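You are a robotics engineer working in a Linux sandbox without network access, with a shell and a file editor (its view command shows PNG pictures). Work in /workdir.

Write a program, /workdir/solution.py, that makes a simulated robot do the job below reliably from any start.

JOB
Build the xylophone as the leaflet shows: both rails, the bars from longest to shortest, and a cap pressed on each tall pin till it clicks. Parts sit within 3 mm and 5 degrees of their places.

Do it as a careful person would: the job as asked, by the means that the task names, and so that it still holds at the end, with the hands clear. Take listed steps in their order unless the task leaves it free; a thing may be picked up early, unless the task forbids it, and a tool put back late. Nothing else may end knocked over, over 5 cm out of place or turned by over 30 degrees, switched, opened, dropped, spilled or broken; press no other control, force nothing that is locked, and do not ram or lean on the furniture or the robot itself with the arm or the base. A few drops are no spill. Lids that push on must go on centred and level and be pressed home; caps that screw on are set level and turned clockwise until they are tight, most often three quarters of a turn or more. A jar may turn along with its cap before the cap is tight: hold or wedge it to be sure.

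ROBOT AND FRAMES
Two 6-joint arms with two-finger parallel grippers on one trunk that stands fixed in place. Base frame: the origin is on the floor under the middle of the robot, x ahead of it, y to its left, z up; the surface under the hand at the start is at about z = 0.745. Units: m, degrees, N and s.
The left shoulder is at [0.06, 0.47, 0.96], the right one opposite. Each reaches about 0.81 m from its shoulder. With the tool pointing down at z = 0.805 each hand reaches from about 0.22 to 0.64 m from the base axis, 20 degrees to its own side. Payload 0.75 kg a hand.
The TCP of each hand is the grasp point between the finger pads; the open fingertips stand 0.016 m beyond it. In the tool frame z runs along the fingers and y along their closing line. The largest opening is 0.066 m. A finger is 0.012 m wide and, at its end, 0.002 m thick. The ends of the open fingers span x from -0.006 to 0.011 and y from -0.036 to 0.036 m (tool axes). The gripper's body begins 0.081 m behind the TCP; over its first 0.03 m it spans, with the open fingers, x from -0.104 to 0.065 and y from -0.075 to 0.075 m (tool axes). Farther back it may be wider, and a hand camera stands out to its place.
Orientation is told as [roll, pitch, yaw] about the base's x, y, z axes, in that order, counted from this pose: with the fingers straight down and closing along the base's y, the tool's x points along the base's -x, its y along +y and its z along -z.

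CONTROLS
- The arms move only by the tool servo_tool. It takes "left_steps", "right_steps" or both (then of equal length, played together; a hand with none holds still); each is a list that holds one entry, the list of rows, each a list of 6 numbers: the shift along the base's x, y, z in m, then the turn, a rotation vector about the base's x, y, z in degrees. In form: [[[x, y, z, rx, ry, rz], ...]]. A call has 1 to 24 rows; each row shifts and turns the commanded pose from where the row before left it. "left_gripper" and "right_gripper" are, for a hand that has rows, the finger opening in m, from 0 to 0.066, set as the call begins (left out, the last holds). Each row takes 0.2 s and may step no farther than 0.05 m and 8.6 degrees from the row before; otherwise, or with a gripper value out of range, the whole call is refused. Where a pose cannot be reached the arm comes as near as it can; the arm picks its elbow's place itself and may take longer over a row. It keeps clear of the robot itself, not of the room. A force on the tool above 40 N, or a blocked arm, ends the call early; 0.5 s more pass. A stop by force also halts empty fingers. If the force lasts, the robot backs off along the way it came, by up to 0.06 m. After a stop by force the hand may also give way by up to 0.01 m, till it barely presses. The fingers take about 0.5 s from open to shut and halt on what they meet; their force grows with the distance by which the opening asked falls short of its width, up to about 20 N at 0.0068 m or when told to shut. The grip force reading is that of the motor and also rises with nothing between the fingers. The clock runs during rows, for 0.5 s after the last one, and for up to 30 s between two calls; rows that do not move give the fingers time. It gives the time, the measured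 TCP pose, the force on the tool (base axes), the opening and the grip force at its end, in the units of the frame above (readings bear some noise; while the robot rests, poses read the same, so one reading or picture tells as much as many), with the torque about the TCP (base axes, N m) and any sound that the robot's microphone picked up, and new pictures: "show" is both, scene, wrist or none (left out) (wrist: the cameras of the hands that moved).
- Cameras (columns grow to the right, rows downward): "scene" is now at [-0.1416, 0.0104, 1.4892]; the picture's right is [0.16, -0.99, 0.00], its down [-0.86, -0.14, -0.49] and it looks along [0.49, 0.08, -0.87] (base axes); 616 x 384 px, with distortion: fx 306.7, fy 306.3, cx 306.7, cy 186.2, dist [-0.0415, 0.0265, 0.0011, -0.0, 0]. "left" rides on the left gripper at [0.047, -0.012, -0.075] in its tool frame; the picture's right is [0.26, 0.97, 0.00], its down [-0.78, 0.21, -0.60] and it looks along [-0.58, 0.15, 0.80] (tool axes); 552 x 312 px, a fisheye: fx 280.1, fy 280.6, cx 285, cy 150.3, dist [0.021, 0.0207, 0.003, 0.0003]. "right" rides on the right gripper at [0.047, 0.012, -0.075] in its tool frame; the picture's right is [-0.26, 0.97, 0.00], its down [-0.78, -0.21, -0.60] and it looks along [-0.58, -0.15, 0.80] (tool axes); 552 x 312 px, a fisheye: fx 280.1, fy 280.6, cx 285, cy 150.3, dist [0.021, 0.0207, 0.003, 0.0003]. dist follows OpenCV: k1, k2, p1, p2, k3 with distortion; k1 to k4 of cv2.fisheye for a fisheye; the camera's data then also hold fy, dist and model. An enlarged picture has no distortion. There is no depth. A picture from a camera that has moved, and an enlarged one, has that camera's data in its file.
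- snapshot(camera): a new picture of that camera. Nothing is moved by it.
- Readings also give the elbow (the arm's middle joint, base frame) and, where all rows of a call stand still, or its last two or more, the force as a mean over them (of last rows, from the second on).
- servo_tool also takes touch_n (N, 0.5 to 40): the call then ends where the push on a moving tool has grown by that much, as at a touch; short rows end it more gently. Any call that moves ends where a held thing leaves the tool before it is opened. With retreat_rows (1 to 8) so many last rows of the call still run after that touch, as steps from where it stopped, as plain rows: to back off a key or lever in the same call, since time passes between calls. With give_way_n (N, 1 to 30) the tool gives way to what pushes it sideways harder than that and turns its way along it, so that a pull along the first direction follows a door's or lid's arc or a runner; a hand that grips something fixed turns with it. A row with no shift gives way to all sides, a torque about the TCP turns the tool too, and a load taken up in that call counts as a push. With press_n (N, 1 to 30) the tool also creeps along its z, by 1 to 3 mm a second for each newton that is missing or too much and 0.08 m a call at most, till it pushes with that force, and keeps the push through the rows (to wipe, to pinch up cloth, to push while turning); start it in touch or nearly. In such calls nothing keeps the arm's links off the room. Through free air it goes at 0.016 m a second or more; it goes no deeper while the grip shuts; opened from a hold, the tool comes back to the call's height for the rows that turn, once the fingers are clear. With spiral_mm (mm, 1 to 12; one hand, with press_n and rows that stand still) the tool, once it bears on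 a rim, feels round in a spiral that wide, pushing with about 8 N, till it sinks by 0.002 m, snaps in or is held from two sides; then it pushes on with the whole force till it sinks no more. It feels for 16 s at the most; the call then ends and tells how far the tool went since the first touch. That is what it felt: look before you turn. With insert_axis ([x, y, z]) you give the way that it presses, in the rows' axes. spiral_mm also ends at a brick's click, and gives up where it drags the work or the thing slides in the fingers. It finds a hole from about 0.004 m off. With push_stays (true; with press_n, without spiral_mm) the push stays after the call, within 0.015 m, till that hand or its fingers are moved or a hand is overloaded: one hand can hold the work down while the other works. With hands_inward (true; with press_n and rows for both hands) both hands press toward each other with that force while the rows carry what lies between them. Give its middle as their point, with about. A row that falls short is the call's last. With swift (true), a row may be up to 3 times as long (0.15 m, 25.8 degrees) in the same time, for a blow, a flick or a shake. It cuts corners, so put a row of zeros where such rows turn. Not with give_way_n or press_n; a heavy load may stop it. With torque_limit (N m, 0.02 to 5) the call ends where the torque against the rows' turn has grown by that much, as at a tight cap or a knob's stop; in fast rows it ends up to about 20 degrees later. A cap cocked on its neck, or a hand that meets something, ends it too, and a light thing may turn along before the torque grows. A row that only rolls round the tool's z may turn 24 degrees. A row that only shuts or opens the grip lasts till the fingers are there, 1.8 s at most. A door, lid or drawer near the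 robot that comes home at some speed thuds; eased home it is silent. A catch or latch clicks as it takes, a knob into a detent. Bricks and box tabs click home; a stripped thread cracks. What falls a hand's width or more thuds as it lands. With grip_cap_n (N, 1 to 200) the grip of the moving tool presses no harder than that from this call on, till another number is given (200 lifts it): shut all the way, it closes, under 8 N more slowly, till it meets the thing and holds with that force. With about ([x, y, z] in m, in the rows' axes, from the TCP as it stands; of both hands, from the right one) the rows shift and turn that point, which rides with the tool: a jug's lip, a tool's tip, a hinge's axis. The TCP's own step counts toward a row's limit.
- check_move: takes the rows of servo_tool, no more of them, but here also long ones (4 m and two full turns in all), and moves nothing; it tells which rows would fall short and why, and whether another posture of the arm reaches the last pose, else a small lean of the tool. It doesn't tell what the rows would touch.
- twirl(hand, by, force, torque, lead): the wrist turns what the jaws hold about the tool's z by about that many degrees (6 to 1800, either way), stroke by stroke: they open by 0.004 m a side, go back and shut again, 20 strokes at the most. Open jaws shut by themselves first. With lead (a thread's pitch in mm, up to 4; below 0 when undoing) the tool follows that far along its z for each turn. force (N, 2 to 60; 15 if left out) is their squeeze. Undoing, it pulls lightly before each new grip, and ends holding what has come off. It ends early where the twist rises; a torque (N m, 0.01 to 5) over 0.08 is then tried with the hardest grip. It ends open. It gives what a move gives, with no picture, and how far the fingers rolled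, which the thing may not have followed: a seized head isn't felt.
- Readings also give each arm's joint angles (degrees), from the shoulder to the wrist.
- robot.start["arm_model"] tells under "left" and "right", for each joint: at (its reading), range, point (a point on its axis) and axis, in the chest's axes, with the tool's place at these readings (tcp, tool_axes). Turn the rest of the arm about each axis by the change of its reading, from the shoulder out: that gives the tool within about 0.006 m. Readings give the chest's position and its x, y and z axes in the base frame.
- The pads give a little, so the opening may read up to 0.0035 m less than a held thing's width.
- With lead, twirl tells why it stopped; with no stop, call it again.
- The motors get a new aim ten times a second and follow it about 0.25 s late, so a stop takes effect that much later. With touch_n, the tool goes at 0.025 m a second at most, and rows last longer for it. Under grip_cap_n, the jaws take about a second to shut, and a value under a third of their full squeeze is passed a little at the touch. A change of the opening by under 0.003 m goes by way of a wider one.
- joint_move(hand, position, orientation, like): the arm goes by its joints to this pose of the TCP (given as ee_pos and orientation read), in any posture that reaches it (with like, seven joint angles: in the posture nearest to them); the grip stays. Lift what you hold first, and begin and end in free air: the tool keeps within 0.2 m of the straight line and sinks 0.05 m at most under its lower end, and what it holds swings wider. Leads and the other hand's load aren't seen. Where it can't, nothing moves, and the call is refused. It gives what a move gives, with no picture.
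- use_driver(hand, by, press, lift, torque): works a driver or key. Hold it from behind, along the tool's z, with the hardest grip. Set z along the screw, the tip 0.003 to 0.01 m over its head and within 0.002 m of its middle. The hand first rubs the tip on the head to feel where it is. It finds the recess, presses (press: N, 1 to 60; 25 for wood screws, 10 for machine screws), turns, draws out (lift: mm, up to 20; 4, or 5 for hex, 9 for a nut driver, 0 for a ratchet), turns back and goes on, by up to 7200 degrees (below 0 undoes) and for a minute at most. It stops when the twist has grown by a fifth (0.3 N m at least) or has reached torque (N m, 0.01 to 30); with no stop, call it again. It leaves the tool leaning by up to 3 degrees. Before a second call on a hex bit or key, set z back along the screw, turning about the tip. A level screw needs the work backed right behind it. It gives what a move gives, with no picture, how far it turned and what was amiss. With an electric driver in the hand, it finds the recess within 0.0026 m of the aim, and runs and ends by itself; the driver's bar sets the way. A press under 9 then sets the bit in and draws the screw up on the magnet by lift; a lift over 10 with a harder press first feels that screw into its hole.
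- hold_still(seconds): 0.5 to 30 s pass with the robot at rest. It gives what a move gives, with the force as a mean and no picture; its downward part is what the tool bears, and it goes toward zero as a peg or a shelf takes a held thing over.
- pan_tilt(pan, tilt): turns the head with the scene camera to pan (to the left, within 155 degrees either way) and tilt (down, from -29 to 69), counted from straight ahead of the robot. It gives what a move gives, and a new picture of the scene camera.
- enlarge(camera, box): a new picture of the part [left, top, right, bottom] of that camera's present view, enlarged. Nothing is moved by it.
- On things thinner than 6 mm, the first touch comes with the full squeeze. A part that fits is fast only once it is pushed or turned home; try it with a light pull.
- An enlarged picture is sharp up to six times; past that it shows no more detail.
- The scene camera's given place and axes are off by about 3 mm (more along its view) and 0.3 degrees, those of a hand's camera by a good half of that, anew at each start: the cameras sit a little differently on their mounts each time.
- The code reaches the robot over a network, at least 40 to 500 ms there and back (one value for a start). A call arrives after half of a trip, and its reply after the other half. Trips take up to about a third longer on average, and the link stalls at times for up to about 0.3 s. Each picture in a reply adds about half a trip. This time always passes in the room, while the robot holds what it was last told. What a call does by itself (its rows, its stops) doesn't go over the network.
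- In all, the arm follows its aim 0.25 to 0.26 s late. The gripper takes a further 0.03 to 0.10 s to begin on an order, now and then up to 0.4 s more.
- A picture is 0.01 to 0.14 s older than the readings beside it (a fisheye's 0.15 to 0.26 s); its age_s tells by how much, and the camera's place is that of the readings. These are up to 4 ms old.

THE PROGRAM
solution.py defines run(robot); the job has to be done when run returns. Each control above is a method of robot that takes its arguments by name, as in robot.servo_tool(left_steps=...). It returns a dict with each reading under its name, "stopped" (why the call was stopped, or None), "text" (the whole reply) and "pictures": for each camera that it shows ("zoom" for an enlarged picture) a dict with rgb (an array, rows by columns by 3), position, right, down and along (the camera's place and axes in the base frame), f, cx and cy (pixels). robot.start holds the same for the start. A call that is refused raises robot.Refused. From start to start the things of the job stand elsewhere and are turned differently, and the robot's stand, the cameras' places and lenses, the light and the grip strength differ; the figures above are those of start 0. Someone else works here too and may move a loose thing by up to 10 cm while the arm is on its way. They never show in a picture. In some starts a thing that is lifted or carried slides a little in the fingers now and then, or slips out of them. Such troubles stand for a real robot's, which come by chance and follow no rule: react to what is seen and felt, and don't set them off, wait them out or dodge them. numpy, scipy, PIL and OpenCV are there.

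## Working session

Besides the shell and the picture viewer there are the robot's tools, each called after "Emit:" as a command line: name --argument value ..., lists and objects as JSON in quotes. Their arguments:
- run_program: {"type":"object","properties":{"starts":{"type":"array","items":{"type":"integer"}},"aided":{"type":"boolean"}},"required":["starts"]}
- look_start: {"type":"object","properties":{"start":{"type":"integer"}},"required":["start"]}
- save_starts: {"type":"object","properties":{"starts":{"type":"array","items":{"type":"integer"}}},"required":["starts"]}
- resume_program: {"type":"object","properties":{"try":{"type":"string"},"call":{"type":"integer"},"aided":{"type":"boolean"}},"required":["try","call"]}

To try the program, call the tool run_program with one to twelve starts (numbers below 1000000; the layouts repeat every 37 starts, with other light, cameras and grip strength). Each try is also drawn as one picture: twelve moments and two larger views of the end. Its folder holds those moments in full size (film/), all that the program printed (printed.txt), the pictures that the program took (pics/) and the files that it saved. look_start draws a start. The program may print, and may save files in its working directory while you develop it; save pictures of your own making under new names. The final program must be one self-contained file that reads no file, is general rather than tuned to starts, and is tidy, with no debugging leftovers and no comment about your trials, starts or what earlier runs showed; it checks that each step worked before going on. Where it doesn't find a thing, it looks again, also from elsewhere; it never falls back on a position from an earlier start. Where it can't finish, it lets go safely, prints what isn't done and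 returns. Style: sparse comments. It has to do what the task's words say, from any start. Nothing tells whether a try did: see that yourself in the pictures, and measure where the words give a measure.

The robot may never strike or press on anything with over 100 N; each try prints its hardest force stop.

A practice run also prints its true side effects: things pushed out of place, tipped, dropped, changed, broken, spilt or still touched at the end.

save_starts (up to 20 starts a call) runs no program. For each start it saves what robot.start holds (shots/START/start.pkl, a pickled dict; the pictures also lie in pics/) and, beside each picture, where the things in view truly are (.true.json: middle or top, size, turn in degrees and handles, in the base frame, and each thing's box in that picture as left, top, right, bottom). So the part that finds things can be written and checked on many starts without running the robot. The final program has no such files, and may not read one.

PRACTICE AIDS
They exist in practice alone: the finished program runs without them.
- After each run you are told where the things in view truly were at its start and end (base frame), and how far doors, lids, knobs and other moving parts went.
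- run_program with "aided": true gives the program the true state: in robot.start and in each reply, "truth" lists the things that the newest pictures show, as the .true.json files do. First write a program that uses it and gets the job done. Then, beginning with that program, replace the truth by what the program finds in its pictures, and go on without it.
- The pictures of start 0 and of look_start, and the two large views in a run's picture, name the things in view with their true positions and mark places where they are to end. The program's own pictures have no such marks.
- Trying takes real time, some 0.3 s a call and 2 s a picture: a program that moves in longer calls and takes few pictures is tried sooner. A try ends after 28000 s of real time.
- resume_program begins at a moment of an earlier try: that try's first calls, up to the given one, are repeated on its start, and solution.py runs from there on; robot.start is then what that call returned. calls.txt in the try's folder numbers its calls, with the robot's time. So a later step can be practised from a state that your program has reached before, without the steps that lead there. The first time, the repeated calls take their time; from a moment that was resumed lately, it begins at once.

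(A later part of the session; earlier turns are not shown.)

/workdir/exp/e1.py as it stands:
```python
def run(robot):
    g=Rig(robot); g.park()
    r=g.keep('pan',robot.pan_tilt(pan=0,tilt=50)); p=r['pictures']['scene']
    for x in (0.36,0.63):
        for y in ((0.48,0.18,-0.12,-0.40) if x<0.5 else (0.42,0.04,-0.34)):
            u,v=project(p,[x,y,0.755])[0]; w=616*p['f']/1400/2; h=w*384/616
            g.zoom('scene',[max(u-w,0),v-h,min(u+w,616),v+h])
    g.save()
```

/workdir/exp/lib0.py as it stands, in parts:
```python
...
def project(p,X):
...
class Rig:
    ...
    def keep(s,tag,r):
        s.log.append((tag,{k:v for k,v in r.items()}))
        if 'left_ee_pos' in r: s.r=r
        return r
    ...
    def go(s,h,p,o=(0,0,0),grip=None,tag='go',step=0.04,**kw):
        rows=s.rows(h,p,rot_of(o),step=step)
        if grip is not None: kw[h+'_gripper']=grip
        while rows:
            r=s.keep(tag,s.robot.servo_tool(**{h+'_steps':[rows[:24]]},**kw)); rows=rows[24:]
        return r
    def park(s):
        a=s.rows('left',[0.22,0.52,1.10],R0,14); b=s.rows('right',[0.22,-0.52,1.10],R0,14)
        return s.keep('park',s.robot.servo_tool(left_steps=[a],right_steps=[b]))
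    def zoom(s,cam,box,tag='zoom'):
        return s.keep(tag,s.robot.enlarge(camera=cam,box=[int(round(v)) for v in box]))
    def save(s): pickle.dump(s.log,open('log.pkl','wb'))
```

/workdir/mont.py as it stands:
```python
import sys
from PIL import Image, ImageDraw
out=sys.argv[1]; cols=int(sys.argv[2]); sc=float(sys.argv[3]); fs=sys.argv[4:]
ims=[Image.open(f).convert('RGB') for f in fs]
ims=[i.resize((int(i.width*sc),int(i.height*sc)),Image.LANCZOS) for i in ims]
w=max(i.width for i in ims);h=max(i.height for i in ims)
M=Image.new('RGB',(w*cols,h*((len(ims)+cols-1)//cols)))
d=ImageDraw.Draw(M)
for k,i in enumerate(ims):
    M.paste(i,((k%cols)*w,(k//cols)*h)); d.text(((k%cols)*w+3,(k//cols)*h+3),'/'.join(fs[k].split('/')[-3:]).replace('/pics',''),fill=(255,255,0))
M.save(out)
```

Emit:
run_program --starts '[0,1,6,7,9,10,11,17]' --aided true

```text
start 0: the program ran to its end; ended at 6 s after 9 calls; force stops 0; side effects: none; picture: runs/005_start0/film.png
truly, at the start (base frame, m): xylophone base middle [0.535, -0.02, 0.772], turned -90.0 degrees; walnut pin rail middle [0.365, -0.02, 0.776], turned -90.0 degrees; maple pin rail middle [0.418, -0.02, 0.771], turned -90.0 degrees; longest padauk bar middle [0.62, 0.287, 0.762], turned 65.0 degrees; second padauk bar middle [0.481, 0.276, 0.762], turned -90.0 degrees; third padauk bar middle [0.538, 0.273, 0.762], turned -90.0 degrees; fourth padauk bar middle [0.424, 0.269, 0.762], turned -90.0 degrees; fifth padauk bar middle [0.573, -0.36, 0.762], turned 79.0 degrees; sixth padauk bar middle [0.393, -0.408, 0.762], turned -12.0 degrees; seventh padauk bar middle [0.667, -0.332, 0.758], turned 122.0 degrees; shortest padauk bar middle [0.481, -0.294, 0.762], turned -90.0 degrees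; pin cap middle [0.36, 0.184, 0.763], turned -157.0 degrees; pin cap middle [0.306, 0.03, 0.763], turned 110.0 degrees; pin cap middle [0.319, 0.14, 0.763], turned 66.0 degrees; pin cap middle [0.421, 0.389, 0.752], turned -180.0 degrees; pin cap middle [0.326, -0.05, 0.763], turned -55.0 degrees
truly, at the end (base frame, m): xylophone base middle [0.535, -0.02, 0.772], turned -90.0 degrees; walnut pin rail middle [0.365, -0.02, 0.776], turned -90.0 degrees; maple pin rail middle [0.418, -0.02, 0.771], turned -90.0 degrees; longest padauk bar middle [0.62, 0.287, 0.762], turned 65.0 degrees; second padauk bar middle [0.481, 0.276, 0.762], turned -90.0 degrees; third padauk bar middle [0.538, 0.273, 0.762], turned -90.0 degrees; fourth padauk bar middle [0.424, 0.269, 0.762], turned -90.0 degrees; fifth padauk bar middle [0.573, -0.36, 0.762], turned 79.0 degrees; sixth padauk bar middle [0.393, -0.408, 0.762], turned -12.0 degrees; seventh padauk bar middle [0.667, -0.332, 0.758], turned 122.0 degrees; shortest padauk bar middle [0.481, -0.294, 0.762], turned -90.0 degrees; pin cap middle [0.36, 0.184, 0.763], turned -157.0 degrees; pin cap middle [0.306, 0.03, 0.763], turned 110.0 degrees; pin cap middle [0.319, 0.14, 0.763], turned 66.0 degrees; pin cap middle [0.421, 0.389, 0.752], turned -180.0 degrees; pin cap middle [0.326, -0.05, 0.763], turned -55.0 degrees

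start 1: the program ran to its end; ended at 7 s after 9 calls; force stops 0; side effects: none; picture: runs/005_start1/film.png
truly, at the start (base frame, m): xylophone base middle [0.585, 0.13, 0.772], turned -90.0 degrees; walnut pin rail middle [0.419, 0.101, 0.776], turned -86.0 degrees; maple pin rail middle [0.324, 0.131, 0.754], turned -89.0 degrees; longest padauk bar middle [0.665, 0.426, 0.762], turned 77.0 degrees; second padauk bar middle [0.531, 0.426, 0.762], turned -90.0 degrees; third padauk bar middle [0.588, 0.423, 0.762], turned -90.0 degrees; fourth padauk bar middle [0.44, 0.542, 0.76], turned 122.0 degrees; fifth padauk bar middle [0.599, -0.173, 0.762], turned 97.0 degrees; sixth padauk bar middle [0.474, -0.152, 0.762], turned -90.0 degrees; seventh padauk bar middle [0.652, -0.169, 0.762], turned -94.0 degrees; shortest padauk bar middle [0.531, -0.144, 0.762], turned -90.0 degrees; pin cap middle [0.718, 0.224, 0.752], turned 91.0 degrees; pin cap middle [0.433, 0.309, 0.763], turned 11.0 degrees; pin cap middle [0.367, 0.529, 0.763], turned 28.0 degrees; pin cap middle [0.423, -0.194, 0.763], turned -26.0 degrees; pin cap middle [0.336, -0.092, 0.752], turned 42.0 degrees
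truly, at the end (base frame, m): xylophone base middle [0.585, 0.13, 0.772], turned -90.0 degrees; walnut pin rail middle [0.419, 0.101, 0.776], turned -86.0 degrees; maple pin rail middle [0.324, 0.131, 0.754], turned -89.0 degrees; longest padauk bar middle [0.665, 0.426, 0.762], turned 77.0 degrees; second padauk bar middle [0.531, 0.426, 0.762], turned -90.0 degrees; third padauk bar middle [0.588, 0.423, 0.762], turned -90.0 degrees; fourth padauk bar middle [0.44, 0.542, 0.76], turned 122.0 degrees; fifth padauk bar middle [0.599, -0.173, 0.762], turned 97.0 degrees; sixth padauk bar middle [0.474, -0.152, 0.762], turned -90.0 degrees; seventh padauk bar middle [0.652, -0.169, 0.762], turned -94.0 degrees; shortest padauk bar middle [0.531, -0.144, 0.762], turned -90.0 degrees; pin cap middle [0.718, 0.224, 0.752], turned 91.0 degrees; pin cap middle [0.433, 0.309, 0.763], turned 11.0 degrees; pin cap middle [0.367, 0.529, 0.763], turned 28.0 degrees; pin cap middle [0.515, -0.291, 0.752], turned 47.0 degrees; pin cap middle [0.423, -0.194, 0.763], turned -26.0 degrees

start 6: the program ran to its end; ended at 6 s after 9 calls; force stops 0; side effects: none; picture: runs/005_start6/film.png
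truly, at the start (base frame, m): xylophone base middle [0.534, 0.004, 0.772], turned -92.0 degrees; walnut pin rail middle [0.364, 0.01, 0.776], turned -92.0 degrees; maple pin rail middle [0.417, 0.008, 0.771], turned -92.0 degrees; longest padauk bar middle [0.604, 0.302, 0.762], turned -92.0 degrees; second padauk bar middle [0.49, 0.302, 0.762], turned -92.0 degrees; third padauk bar middle [0.549, 0.36, 0.762], turned -93.0 degrees; fourth padauk bar middle [0.433, 0.296, 0.762], turned -92.0 degrees; fifth padauk bar middle [0.536, -0.297, 0.762], turned 158.0 degrees; sixth padauk bar middle [0.296, -0.33, 0.762], turned -79.0 degrees; seventh padauk bar middle [0.65, -0.318, 0.756], turned -100.0 degrees; shortest padauk bar middle [0.465, -0.402, 0.758], turned -2.0 degrees; pin cap middle [0.289, 0.074, 0.752], turned 90.0 degrees; pin cap middle [0.405, 0.445, 0.752], turned -98.0 degrees; pin cap middle [0.332, 0.365, 0.763], turned 147.0 degrees; pin cap middle [0.315, 0.034, 0.763], turned -70.0 degrees; pin cap middle [0.282, -0.195, 0.752], turned -4.0 degrees
truly, at the end (base frame, m): xylophone base middle [0.534, 0.004, 0.772], turned -92.0 degrees; walnut pin rail middle [0.364, 0.01, 0.776], turned -92.0 degrees; maple pin rail middle [0.417, 0.008, 0.771], turned -92.0 degrees; longest padauk bar middle [0.604, 0.302, 0.762], turned -92.0 degrees; second padauk bar middle [0.49, 0.302, 0.762], turned -92.0 degrees; third padauk bar middle [0.549, 0.36, 0.762], turned -93.0 degrees; fourth padauk bar middle [0.433, 0.296, 0.762], turned -92.0 degrees; fifth padauk bar middle [0.536, -0.297, 0.762], turned 158.0 degrees; sixth padauk bar middle [0.296, -0.33, 0.762], turned -79.0 degrees; seventh padauk bar middle [0.65, -0.318, 0.756], turned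 -100.0 degrees; shortest padauk bar middle [0.465, -0.402, 0.758], turned -2.0 degrees; pin cap middle [0.289, 0.074, 0.752], turned 90.0 degrees; pin cap middle [0.405, 0.445, 0.752], turned -98.0 degrees; pin cap middle [0.332, 0.365, 0.763], turned 147.0 degrees; pin cap middle [0.315, 0.034, 0.763], turned -70.0 degrees; pin cap middle [0.282, -0.195, 0.752], turned -4.0 degrees

start 7: the program ran to its end; ended at 8 s after 9 calls; force stops 0; side effects: none; picture: runs/005_start7/film.png
truly, at the start (base frame, m): xylophone base middle [0.531, 0.005, 0.772], turned -89.0 degrees; walnut pin rail middle [0.361, 0.001, 0.776], turned -89.0 degrees; maple pin rail middle [0.414, 0.002, 0.771], turned -89.0 degrees; longest padauk bar middle [0.56, 0.252, 0.762], turned 4.0 degrees; second padauk bar middle [0.489, 0.381, 0.762], turned -75.0 degrees; third padauk bar middle [0.355, 0.404, 0.762], turned -100.0 degrees; fourth padauk bar middle [0.413, 0.291, 0.762], turned -89.0 degrees; fifth padauk bar middle [0.535, -0.336, 0.762], turned -91.0 degrees; sixth padauk bar middle [0.426, -0.28, 0.762], turned -89.0 degrees; seventh padauk bar middle [0.597, -0.272, 0.762], turned -89.0 degrees; shortest padauk bar middle [0.294, -0.314, 0.757], turned -89.0 degrees; pin cap middle [0.625, 0.074, 0.763], turned -36.0 degrees; pin cap middle [0.314, -0.036, 0.763], turned 32.0 degrees; pin cap middle [0.29, 0.449, 0.752], turned -42.0 degrees; pin cap middle [0.278, 0.34, 0.752], turned -21.0 degrees; pin cap middle [0.484, -0.361, 0.763], turned -96.0 degrees
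truly, at the end (base frame, m): xylophone base middle [0.531, 0.005, 0.772], turned -89.0 degrees; walnut pin rail middle [0.361, 0.001, 0.776], turned -89.0 degrees; maple pin rail middle [0.414, 0.002, 0.771], turned -89.0 degrees; longest padauk bar middle [0.56, 0.252, 0.762], turned 4.0 degrees; second padauk bar middle [0.489, 0.381, 0.762], turned -75.0 degrees; third padauk bar middle [0.355, 0.404, 0.762], turned -100.0 degrees; fourth padauk bar middle [0.413, 0.291, 0.762], turned -89.0 degrees; fifth padauk bar middle [0.535, -0.336, 0.762], turned -91.0 degrees; sixth padauk bar middle [0.426, -0.28, 0.762], turned -89.0 degrees; seventh padauk bar middle [0.597, -0.272, 0.762], turned -89.0 degrees; shortest padauk bar middle [0.294, -0.314, 0.757], turned -89.0 degrees; pin cap middle [0.625, 0.074, 0.763], turned -36.0 degrees; pin cap middle [0.314, -0.036, 0.763], turned 32.0 degrees; pin cap middle [0.29, 0.449, 0.752], turned -42.0 degrees; pin cap middle [0.278, 0.34, 0.752], turned -21.0 degrees; pin cap middle [0.484, -0.361, 0.763], turned -96.0 degrees

start 9: the program ran to its end; ended at 10 s after 9 calls; force stops 0; side effects: none; picture: runs/005_start9/film.png
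truly, at the start (base frame, m): xylophone base middle [0.535, 0.03, 0.772], turned -90.0 degrees; walnut pin rail middle [0.325, 0.014, 0.776], turned 80.0 degrees; maple pin rail middle [0.418, 0.03, 0.771], turned -90.0 degrees; longest padauk bar middle [0.595, 0.33, 0.762], turned -90.0 degrees; second padauk bar middle [0.328, 0.398, 0.762], turned -88.0 degrees; third padauk bar middle [0.521, 0.371, 0.762], turned -79.0 degrees; fourth padauk bar middle [0.424, 0.319, 0.762], turned -90.0 degrees; fifth padauk bar middle [0.538, -0.255, 0.762], turned -90.0 degrees; sixth padauk bar middle [0.408, -0.402, 0.751], turned 174.0 degrees; seventh padauk bar middle [0.651, -0.278, 0.76], turned 134.0 degrees; shortest padauk bar middle [0.481, -0.244, 0.762], turned -90.0 degrees; pin cap middle [0.386, 0.138, 0.763], turned 2.0 degrees; pin cap middle [0.484, 0.24, 0.763], turned -4.0 degrees; pin cap middle [0.383, 0.412, 0.763], turned -20.0 degrees; pin cap middle [0.661, 0.287, 0.752], turned 61.0 degrees; pin cap middle [0.408, -0.345, 0.763], turned 62.0 degrees
truly, at the end (base frame, m): xylophone base middle [0.535, 0.03, 0.772], turned -90.0 degrees; walnut pin rail middle [0.325, 0.014, 0.776], turned 80.0 degrees; maple pin rail middle [0.418, 0.03, 0.771], turned -90.0 degrees; longest padauk bar middle [0.595, 0.33, 0.762], turned -90.0 degrees; second padauk bar middle [0.328, 0.398, 0.762], turned -88.0 degrees; third padauk bar middle [0.521, 0.371, 0.762], turned -79.0 degrees; fourth padauk bar middle [0.424, 0.319, 0.762], turned -90.0 degrees; fifth padauk bar middle [0.538, -0.255, 0.762], turned -90.0 degrees; sixth padauk bar middle [0.408, -0.402, 0.751], turned 174.0 degrees; seventh padauk bar middle [0.651, -0.278, 0.76], turned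 134.0 degrees; shortest padauk bar middle [0.481, -0.244, 0.762], turned -90.0 degrees; pin cap middle [0.386, 0.138, 0.763], turned 2.0 degrees; pin cap middle [0.484, 0.24, 0.763], turned -4.0 degrees; pin cap middle [0.383, 0.412, 0.763], turned -20.0 degrees; pin cap middle [0.661, 0.287, 0.752], turned 61.0 degrees; pin cap middle [0.515, -0.364, 0.763], turned 123.0 degrees

start 10: the program ran to its end; ended at 10 s after 9 calls; force stops 0; side effects: none; picture: runs/005_start10/film.png
truly, at the start (base frame, m): xylophone base middle [0.523, 0.063, 0.772], turned -90.0 degrees; walnut pin rail middle [0.289, 0.191, 0.776], turned 90.0 degrees; maple pin rail middle [0.406, 0.062, 0.771], turned -90.0 degrees; longest padauk bar middle [0.582, 0.363, 0.762], turned -90.0 degrees; second padauk bar middle [0.468, 0.359, 0.762], turned -90.0 degrees; third padauk bar middle [0.528, 0.406, 0.762], turned -83.0 degrees; fourth padauk bar middle [0.387, 0.378, 0.762], turned 119.0 degrees; fifth padauk bar middle [0.526, -0.223, 0.762], turned -90.0 degrees; sixth padauk bar middle [0.292, -0.112, 0.762], turned -79.0 degrees; seventh padauk bar middle [0.588, -0.246, 0.762], turned 109.0 degrees; shortest padauk bar middle [0.469, -0.212, 0.762], turned -90.0 degrees; pin cap middle [0.362, 0.113, 0.763], turned 60.0 degrees; pin cap middle [0.396, 0.503, 0.752], turned -75.0 degrees; pin cap middle [0.663, 0.437, 0.752], turned 23.0 degrees; pin cap middle [0.325, 0.209, 0.763], turned 115.0 degrees; pin cap middle [0.307, -0.345, 0.752], turned 1.0 degrees
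truly, at the end (base frame, m): xylophone base middle [0.523, 0.063, 0.772], turned -90.0 degrees; walnut pin rail middle [0.289, 0.191, 0.776], turned 90.0 degrees; maple pin rail middle [0.406, 0.062, 0.771], turned -90.0 degrees; longest padauk bar middle [0.582, 0.363, 0.762], turned -90.0 degrees; second padauk bar middle [0.468, 0.359, 0.762], turned -90.0 degrees; third padauk bar middle [0.528, 0.406, 0.762], turned -83.0 degrees; fourth padauk bar middle [0.387, 0.378, 0.762], turned 119.0 degrees; fifth padauk bar middle [0.526, -0.223, 0.762], turned -90.0 degrees; sixth padauk bar middle [0.292, -0.112, 0.762], turned -79.0 degrees; seventh padauk bar middle [0.588, -0.246, 0.762], turned 109.0 degrees; shortest padauk bar middle [0.469, -0.212, 0.762], turned -90.0 degrees; pin cap middle [0.362, 0.113, 0.763], turned 60.0 degrees; pin cap middle [0.396, 0.503, 0.752], turned -75.0 degrees; pin cap middle [0.663, 0.437, 0.752], turned 23.0 degrees; pin cap middle [0.325, 0.209, 0.763], turned 115.0 degrees; pin cap middle [0.307, -0.345, 0.752], turned 1.0 degrees

start 11: the program ran to its end; ended at 9 s after 9 calls; force stops 0; side effects: none; picture: runs/005_start11/film.png
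truly, at the start (base frame, m): xylophone base middle [0.555, -0.026, 0.772], turned -96.0 degrees; walnut pin rail middle [0.365, -0.02, 0.776], turned -90.0 degrees; maple pin rail middle [0.418, -0.02, 0.771], turned -90.0 degrees; longest padauk bar middle [0.292, 0.228, 0.758], turned 90.0 degrees; second padauk bar middle [0.481, 0.276, 0.762], turned -90.0 degrees; third padauk bar middle [0.551, 0.308, 0.762], turned 87.0 degrees; fourth padauk bar middle [0.357, 0.261, 0.762], turned 89.0 degrees; fifth padauk bar middle [0.538, -0.305, 0.762], turned -90.0 degrees; sixth padauk bar middle [0.457, -0.445, 0.751], turned -3.0 degrees; seventh padauk bar middle [0.584, -0.335, 0.762], turned -84.0 degrees; shortest padauk bar middle [0.426, -0.264, 0.762], turned 92.0 degrees; pin cap middle [0.306, -0.013, 0.763], turned -41.0 degrees; pin cap middle [0.479, 0.429, 0.752], turned -148.0 degrees; pin cap middle [0.382, 0.377, 0.763], turned -14.0 degrees; pin cap middle [0.611, 0.292, 0.763], turned -105.0 degrees; pin cap middle [0.336, -0.314, 0.763], turned -83.0 degrees
truly, at the end (base frame, m): xylophone base middle [0.555, -0.026, 0.772], turned -96.0 degrees; walnut pin rail middle [0.365, -0.02, 0.776], turned -90.0 degrees; maple pin rail middle [0.418, -0.02, 0.771], turned -90.0 degrees; longest padauk bar middle [0.292, 0.228, 0.758], turned 90.0 degrees; second padauk bar middle [0.481, 0.276, 0.762], turned -90.0 degrees; third padauk bar middle [0.551, 0.308, 0.762], turned 87.0 degrees; fourth padauk bar middle [0.357, 0.261, 0.762], turned 89.0 degrees; fifth padauk bar middle [0.538, -0.305, 0.762], turned -90.0 degrees; sixth padauk bar middle [0.457, -0.445, 0.751], turned -3.0 degrees; seventh padauk bar middle [0.584, -0.335, 0.762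], turned -84.0 degrees; shortest padauk bar middle [0.426, -0.264, 0.762], turned 92.0 degrees; pin cap middle [0.306, -0.013, 0.763], turned -41.0 degrees; pin cap middle [0.479, 0.429, 0.752], turned -148.0 degrees; pin cap middle [0.382, 0.377, 0.763], turned -14.0 degrees; pin cap middle [0.611, 0.292, 0.763], turned -105.0 degrees; pin cap middle [0.336, -0.314, 0.763], turned -83.0 degrees

start 17: the program ran to its end; ended at 9 s after 9 calls; force stops 0; side effects: none; picture: runs/005_start17/film.png
truly, at the start (base frame, m): xylophone base middle [0.535, -0.02, 0.772], turned -90.0 degrees; walnut pin rail middle [0.365, -0.02, 0.776], turned -90.0 degrees; maple pin rail middle [0.418, -0.02, 0.771], turned -90.0 degrees; longest padauk bar middle [0.602, 0.323, 0.762], turned 92.0 degrees; second padauk bar middle [0.481, 0.276, 0.762], turned -90.0 degrees; third padauk bar middle [0.294, 0.388, 0.758], turned -99.0 degrees; fourth padauk bar middle [0.424, 0.269, 0.762], turned -90.0 degrees; fifth padauk bar middle [0.538, -0.305, 0.762], turned -90.0 degrees; sixth padauk bar middle [0.424, -0.302, 0.762], turned -90.0 degrees; seventh padauk bar middle [0.382, -0.434, 0.759], turned -165.0 degrees; shortest padauk bar middle [0.481, -0.294, 0.762], turned -90.0 degrees; pin cap middle [0.67, 0.12, 0.752], turned 37.0 degrees; pin cap middle [0.291, 0.126, 0.752], turned 51.0 degrees; pin cap middle [0.331, 0.242, 0.763], turned 165.0 degrees; pin cap middle [0.517, -0.412, 0.763], turned 46.0 degrees; pin cap middle [0.309, -0.302, 0.763], turned -84.0 degrees
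truly, at the end (base frame, m): xylophone base middle [0.535, -0.02, 0.772], turned -90.0 degrees; walnut pin rail middle [0.365, -0.02, 0.776], turned -90.0 degrees; maple pin rail middle [0.418, -0.02, 0.771], turned -90.0 degrees; longest padauk bar middle [0.602, 0.323, 0.762], turned 92.0 degrees; second padauk bar middle [0.481, 0.276, 0.762], turned -90.0 degrees; third padauk bar middle [0.294, 0.388, 0.758], turned -99.0 degrees; fourth padauk bar middle [0.424, 0.269, 0.762], turned -90.0 degrees; fifth padauk bar middle [0.538, -0.305, 0.762], turned -90.0 degrees; sixth padauk bar middle [0.424, -0.302, 0.762], turned -90.0 degrees; seventh padauk bar middle [0.382, -0.434, 0.759], turned -165.0 degrees; shortest padauk bar middle [0.481, -0.294, 0.762], turned -90.0 degrees; pin cap middle [0.67, 0.12, 0.752], turned 37.0 degrees; pin cap middle [0.291, 0.126, 0.752], turned 51.0 degrees; pin cap middle [0.331, 0.242, 0.763], turned 165.0 degrees; pin cap middle [0.517, -0.412, 0.763], turned 46.0 degrees; pin cap middle [0.309, -0.302, 0.763], turned -84.0 degrees
```

```bash
cd /workdir; cat > exp/ortho.py <<'E'
import sys,pickle; sys.path.insert(0,'/workdir/exp')
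from lib0 import *
def ortho(pics,z=0.756,res=0.001,xr=(0.22,0.80),yr=(-0.56,0.66)):
    xs=np.arange(xr[1],xr[0],-res); ys=np.arange(yr[1],yr[0],-res)
    X,Y=np.meshgrid(xs,ys,indexing='ij'); P=np.c_[X.ravel(),Y.ravel(),np.full(X.size,z)]
    out=np.zeros(X.shape+(3,),np.uint8); best=np.zeros(X.shape)
    for p in pics:
        uv=project(p,P).astype(np.float32).reshape(X.shape+(2,)); H,W=p['rgb'].shape[:2]
        m=np.minimum(np.minimum(uv[...,0],W-1-uv[...,0]),np.minimum(uv[...,1],H-1-uv[...,1]))*(1 if 'model' not in p else 1e-4)
        im=cv2.remap(p['rgb'],uv[...,0],uv[...,1],cv2.INTER_LINEAR); k=m>best; out[k]=im[k]; best[k]=m[k]
    return out
if __name__=='__main__':
    o=[]
    for d in sys.argv[1:]:
        L=pickle.load(open(d+'/log.pkl','rb'))
        pics=[p for t,r in L for p in r.get('pictures',{}).values()]
        im=ortho(pics,res=0.0013); cv2.putText(im,d,(5,20),0,0.6,(255,255,0),2); o.append(im)
    if len(o)%2:o.append(o[0]*0)
    cv2.imwrite('/tmp/m.png',np.vstack([np.hstack(o[i:i+2]) for i in range(0,len(o),2)])[...,::-1])
E
python3 exp/ortho.py runs/005_start*
```

```text
(no output)
```

View /tmp/m.png

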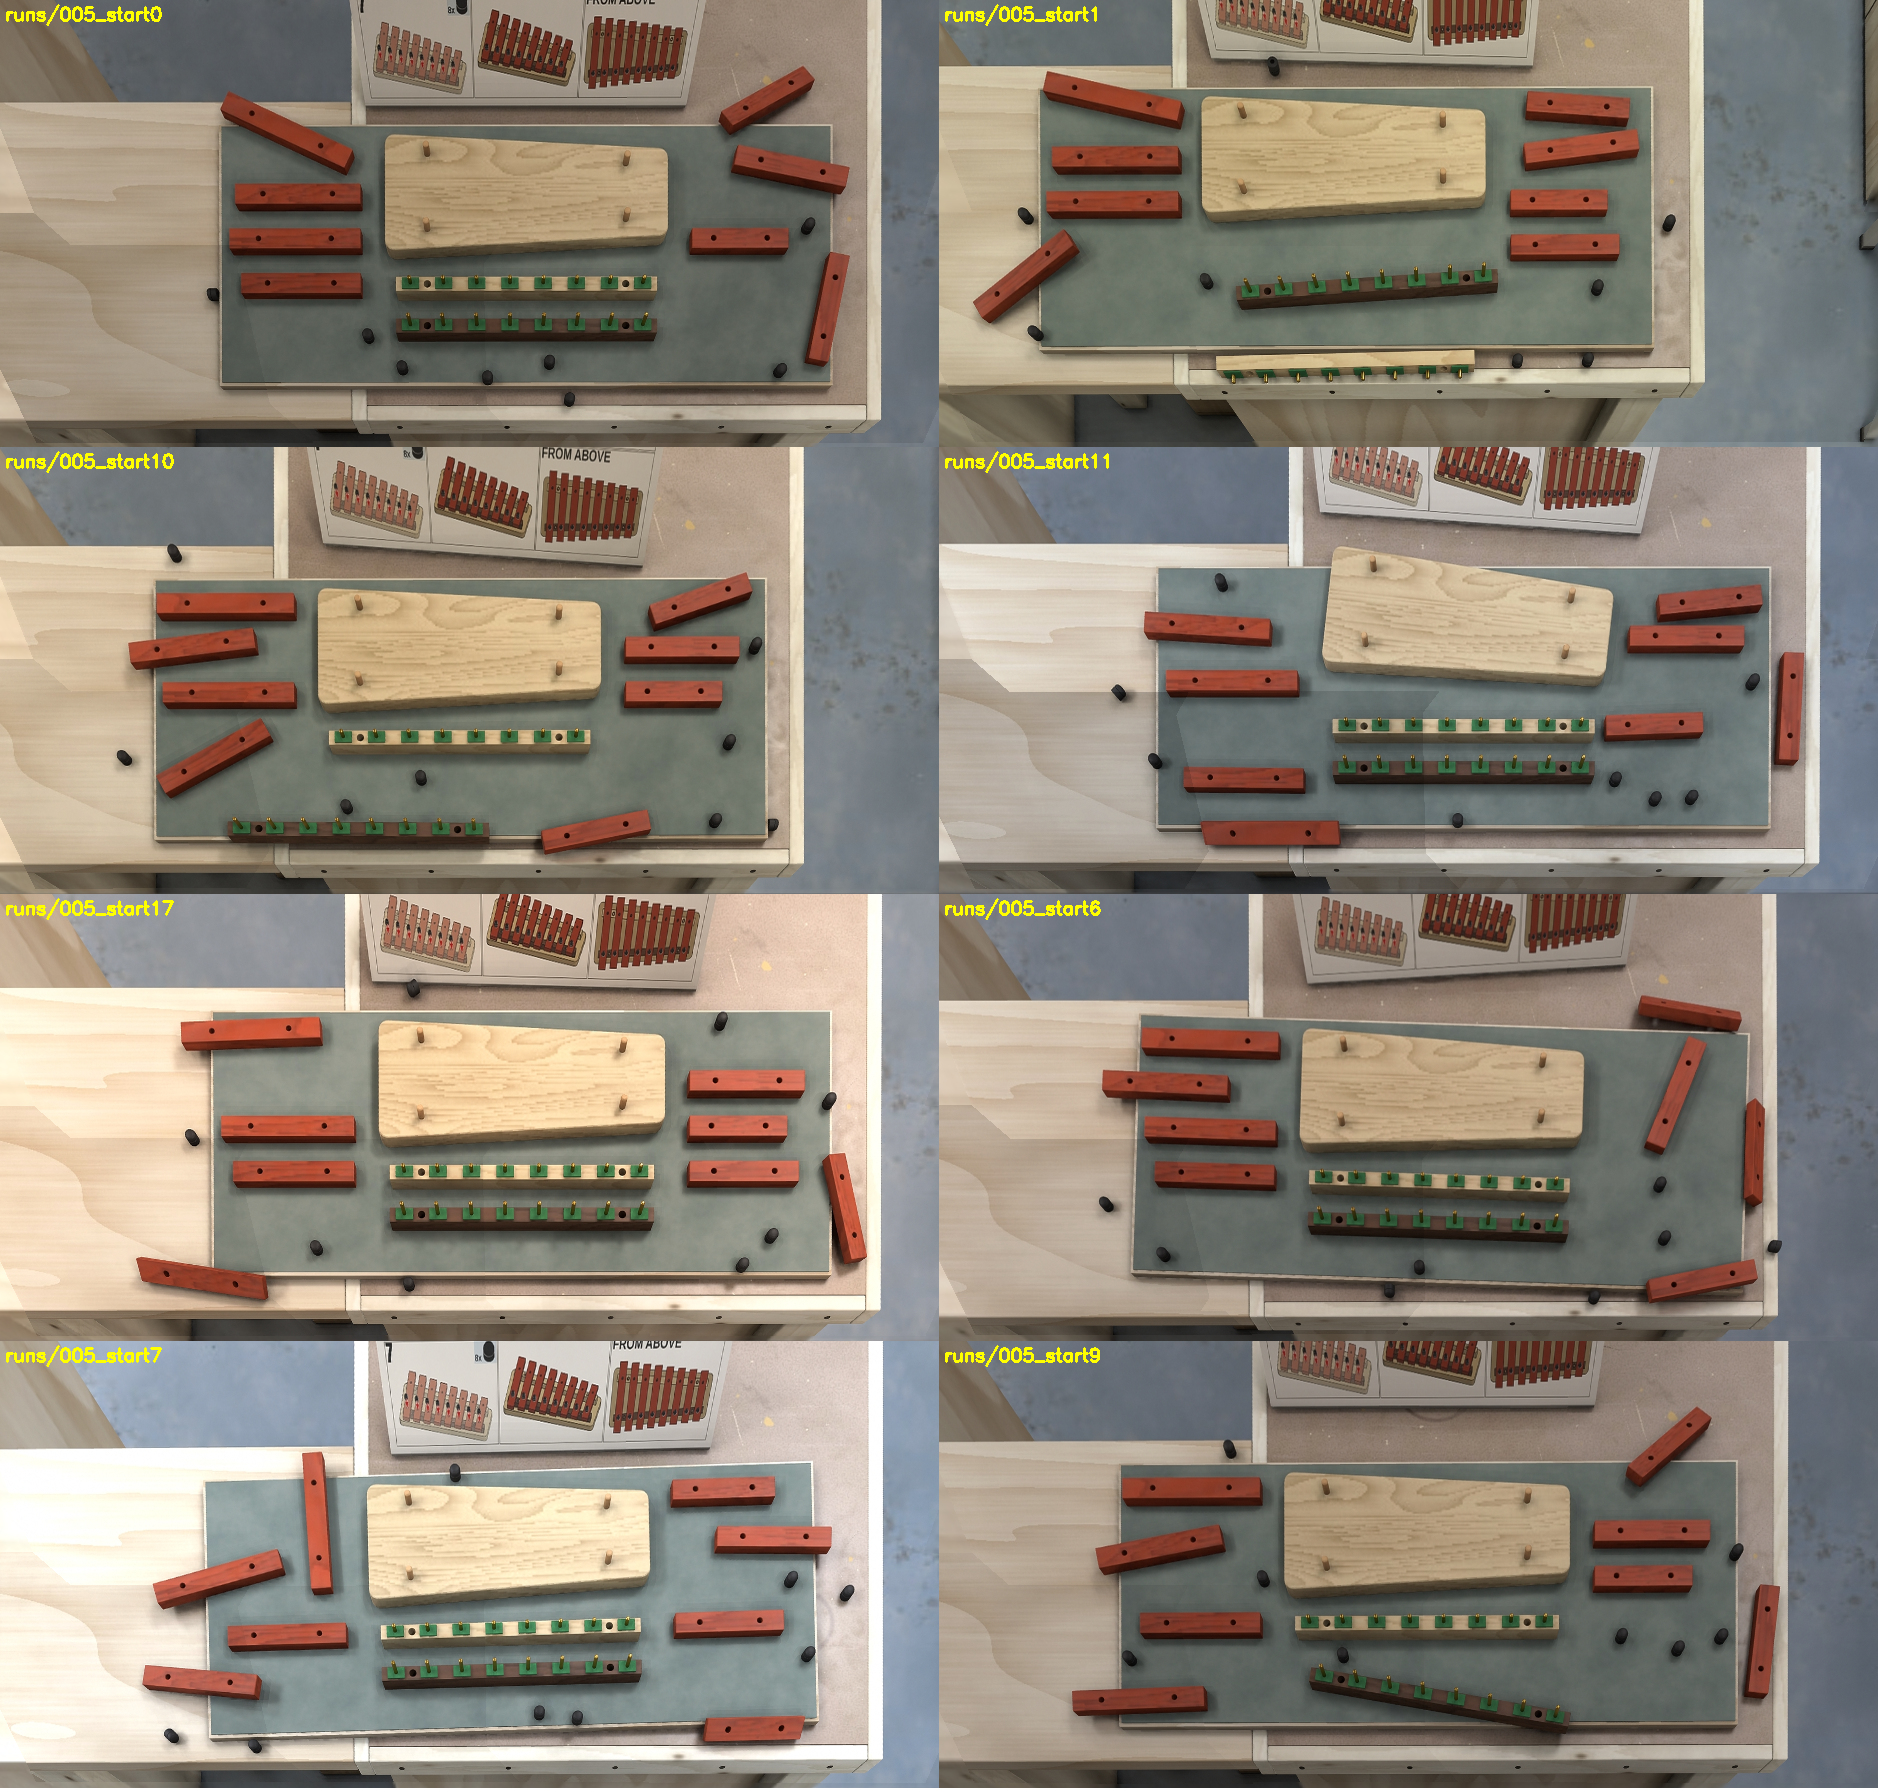

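```bash
cd /workdir; cat > exp/e2.py <<'E'
def run(robot):
    g=Rig(robot); g.park()
    r=g.keep('pan',robot.pan_tilt(pan=0,tilt=50)); p=r['pictures']['scene']
    def sz(X,f=1500):
        u,v=project(p,X)[0]; w=616*p['f']/f/2; h=w*384/616
        g.zoom('scene',[max(u-w,0),v-h,min(u+w,616),v+h])
    g.go('left',[0.45,0.05,0.95])
    g.go('left',[0.45,0.05,0.86],show='wrist')
    g.zoom('left',[0,0,552,312])
    g.zoom('left',[140,0,416,156])
    sz([0.45,0.05,0.87],1100)
    g.go('left',[0.45,0.05,0.86],grip=0.026,show='wrist')
    g.zoom('left',[140,40,416,196])
    g.go('left',[0.45,0.05,0.86],grip=0.014,show='wrist')
    g.zoom('left',[140,40,416,196])
    g.go('left',[0.45,0.05,0.86],grip=0.0,show='wrist')
    g.zoom('left',[200,60,384,164])
    sz([0.45,0.05,0.87],1800)
    g.go('left',[0.45,0.05,0.86],o=(0,0,80),grip=0.026,show='wrist')
    sz([0.45,0.05,0.9],1100)
    g.go('left',[0.36,0.184,0.85],o=(0,0,0),grip=0.04)
    g.go('left',[0.36,0.184,0.80],o=(0,0,0),grip=0.04,show='wrist')
    g.zoom('left',[200,0,384,104])
    g.save()
E
cat exp/lib0.py exp/e2.py > solution.py
```

```text
(no output)
```

Emit:
run_program --starts '[0]'

```text
start 0: the program ran to its end; ended at 21 s after 19 calls; force stops 0; side effects: none; picture: runs/006_start0/film.png
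truly, at the start (base frame, m): xylophone base middle [0.535, -0.02, 0.772], turned -90.0 degrees; walnut pin rail middle [0.365, -0.02, 0.776], turned -90.0 degrees; maple pin rail middle [0.418, -0.02, 0.771], turned -90.0 degrees; longest padauk bar middle [0.62, 0.287, 0.762], turned 65.0 degrees; second padauk bar middle [0.481, 0.276, 0.762], turned -90.0 degrees; third padauk bar middle [0.538, 0.273, 0.762], turned -90.0 degrees; fourth padauk bar middle [0.424, 0.269, 0.762], turned -90.0 degrees; fifth padauk bar middle [0.573, -0.36, 0.762], turned 79.0 degrees; sixth padauk bar middle [0.393, -0.408, 0.762], turned -12.0 degrees; seventh padauk bar middle [0.667, -0.332, 0.758], turned 122.0 degrees; shortest padauk bar middle [0.481, -0.294, 0.762], turned -90.0 degrees; pin cap middle [0.36, 0.184, 0.763], turned -157.0 degrees; pin cap middle [0.306, 0.03, 0.763], turned 110.0 degrees; pin cap middle [0.319, 0.14, 0.763], turned 66.0 degrees; pin cap middle [0.421, 0.389, 0.752], turned -180.0 degrees; pin cap middle [0.326, -0.05, 0.763], turned -55.0 degrees
truly, at the end (base frame, m): xylophone base middle [0.535, -0.02, 0.772], turned -90.0 degrees; walnut pin rail middle [0.365, -0.02, 0.776], turned -90.0 degrees; maple pin rail middle [0.418, -0.02, 0.771], turned -90.0 degrees; longest padauk bar middle [0.62, 0.287, 0.762], turned 65.0 degrees; second padauk bar middle [0.481, 0.276, 0.762], turned -90.0 degrees; third padauk bar middle [0.538, 0.273, 0.762], turned -90.0 degrees; fourth padauk bar middle [0.424, 0.269, 0.762], turned -90.0 degrees; fifth padauk bar middle [0.573, -0.36, 0.762], turned 79.0 degrees; sixth padauk bar middle [0.393, -0.408, 0.762], turned -12.0 degrees; seventh padauk bar middle [0.667, -0.332, 0.758], turned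 122.0 degrees; shortest padauk bar middle [0.481, -0.294, 0.762], turned -90.0 degrees; pin cap middle [0.36, 0.184, 0.763], turned -157.0 degrees; pin cap middle [0.306, 0.03, 0.763], turned 110.0 degrees; pin cap middle [0.319, 0.14, 0.763], turned 66.0 degrees; pin cap middle [0.421, 0.389, 0.752], turned -180.0 degrees; pin cap middle [0.326, -0.05, 0.763], turned -55.0 degrees
```

```bash
cd /workdir; ls runs/006*/pics/*.png | tr '\n' ' '; python3 mont.py /tmp/m.png 3 1.0 $(ls runs/006*/pics/*.png | tail -n +5)
```

```text
runs/006_start0/pics/000_left.png runs/006_start0/pics/000_right.png runs/006_start0/pics/000_scene.png runs/006_start0/pics/002_scene.png runs/006_start0/pics/004_left.png runs/006_start0/pics/005_zoom.png runs/006_start0/pics/006_zoom.png runs/006_start0/pics/008_zoom.png runs/006_start0/pics/009_left.png runs/006_start0/pics/010_zoom.png runs/006_start0/pics/011_left.png runs/006_start0/pics/012_zoom.png runs/006_start0/pics/013_left.png runs/006_start0/pics/014_zoom.png runs/006_start0/pics/015_zoom.png runs/006_start0/pics/016_left.png runs/006_start0/pics/018_zoom.png runs/006_start0/pics/020_left.png runs/006_start0/pics/021_zoom.png 
```

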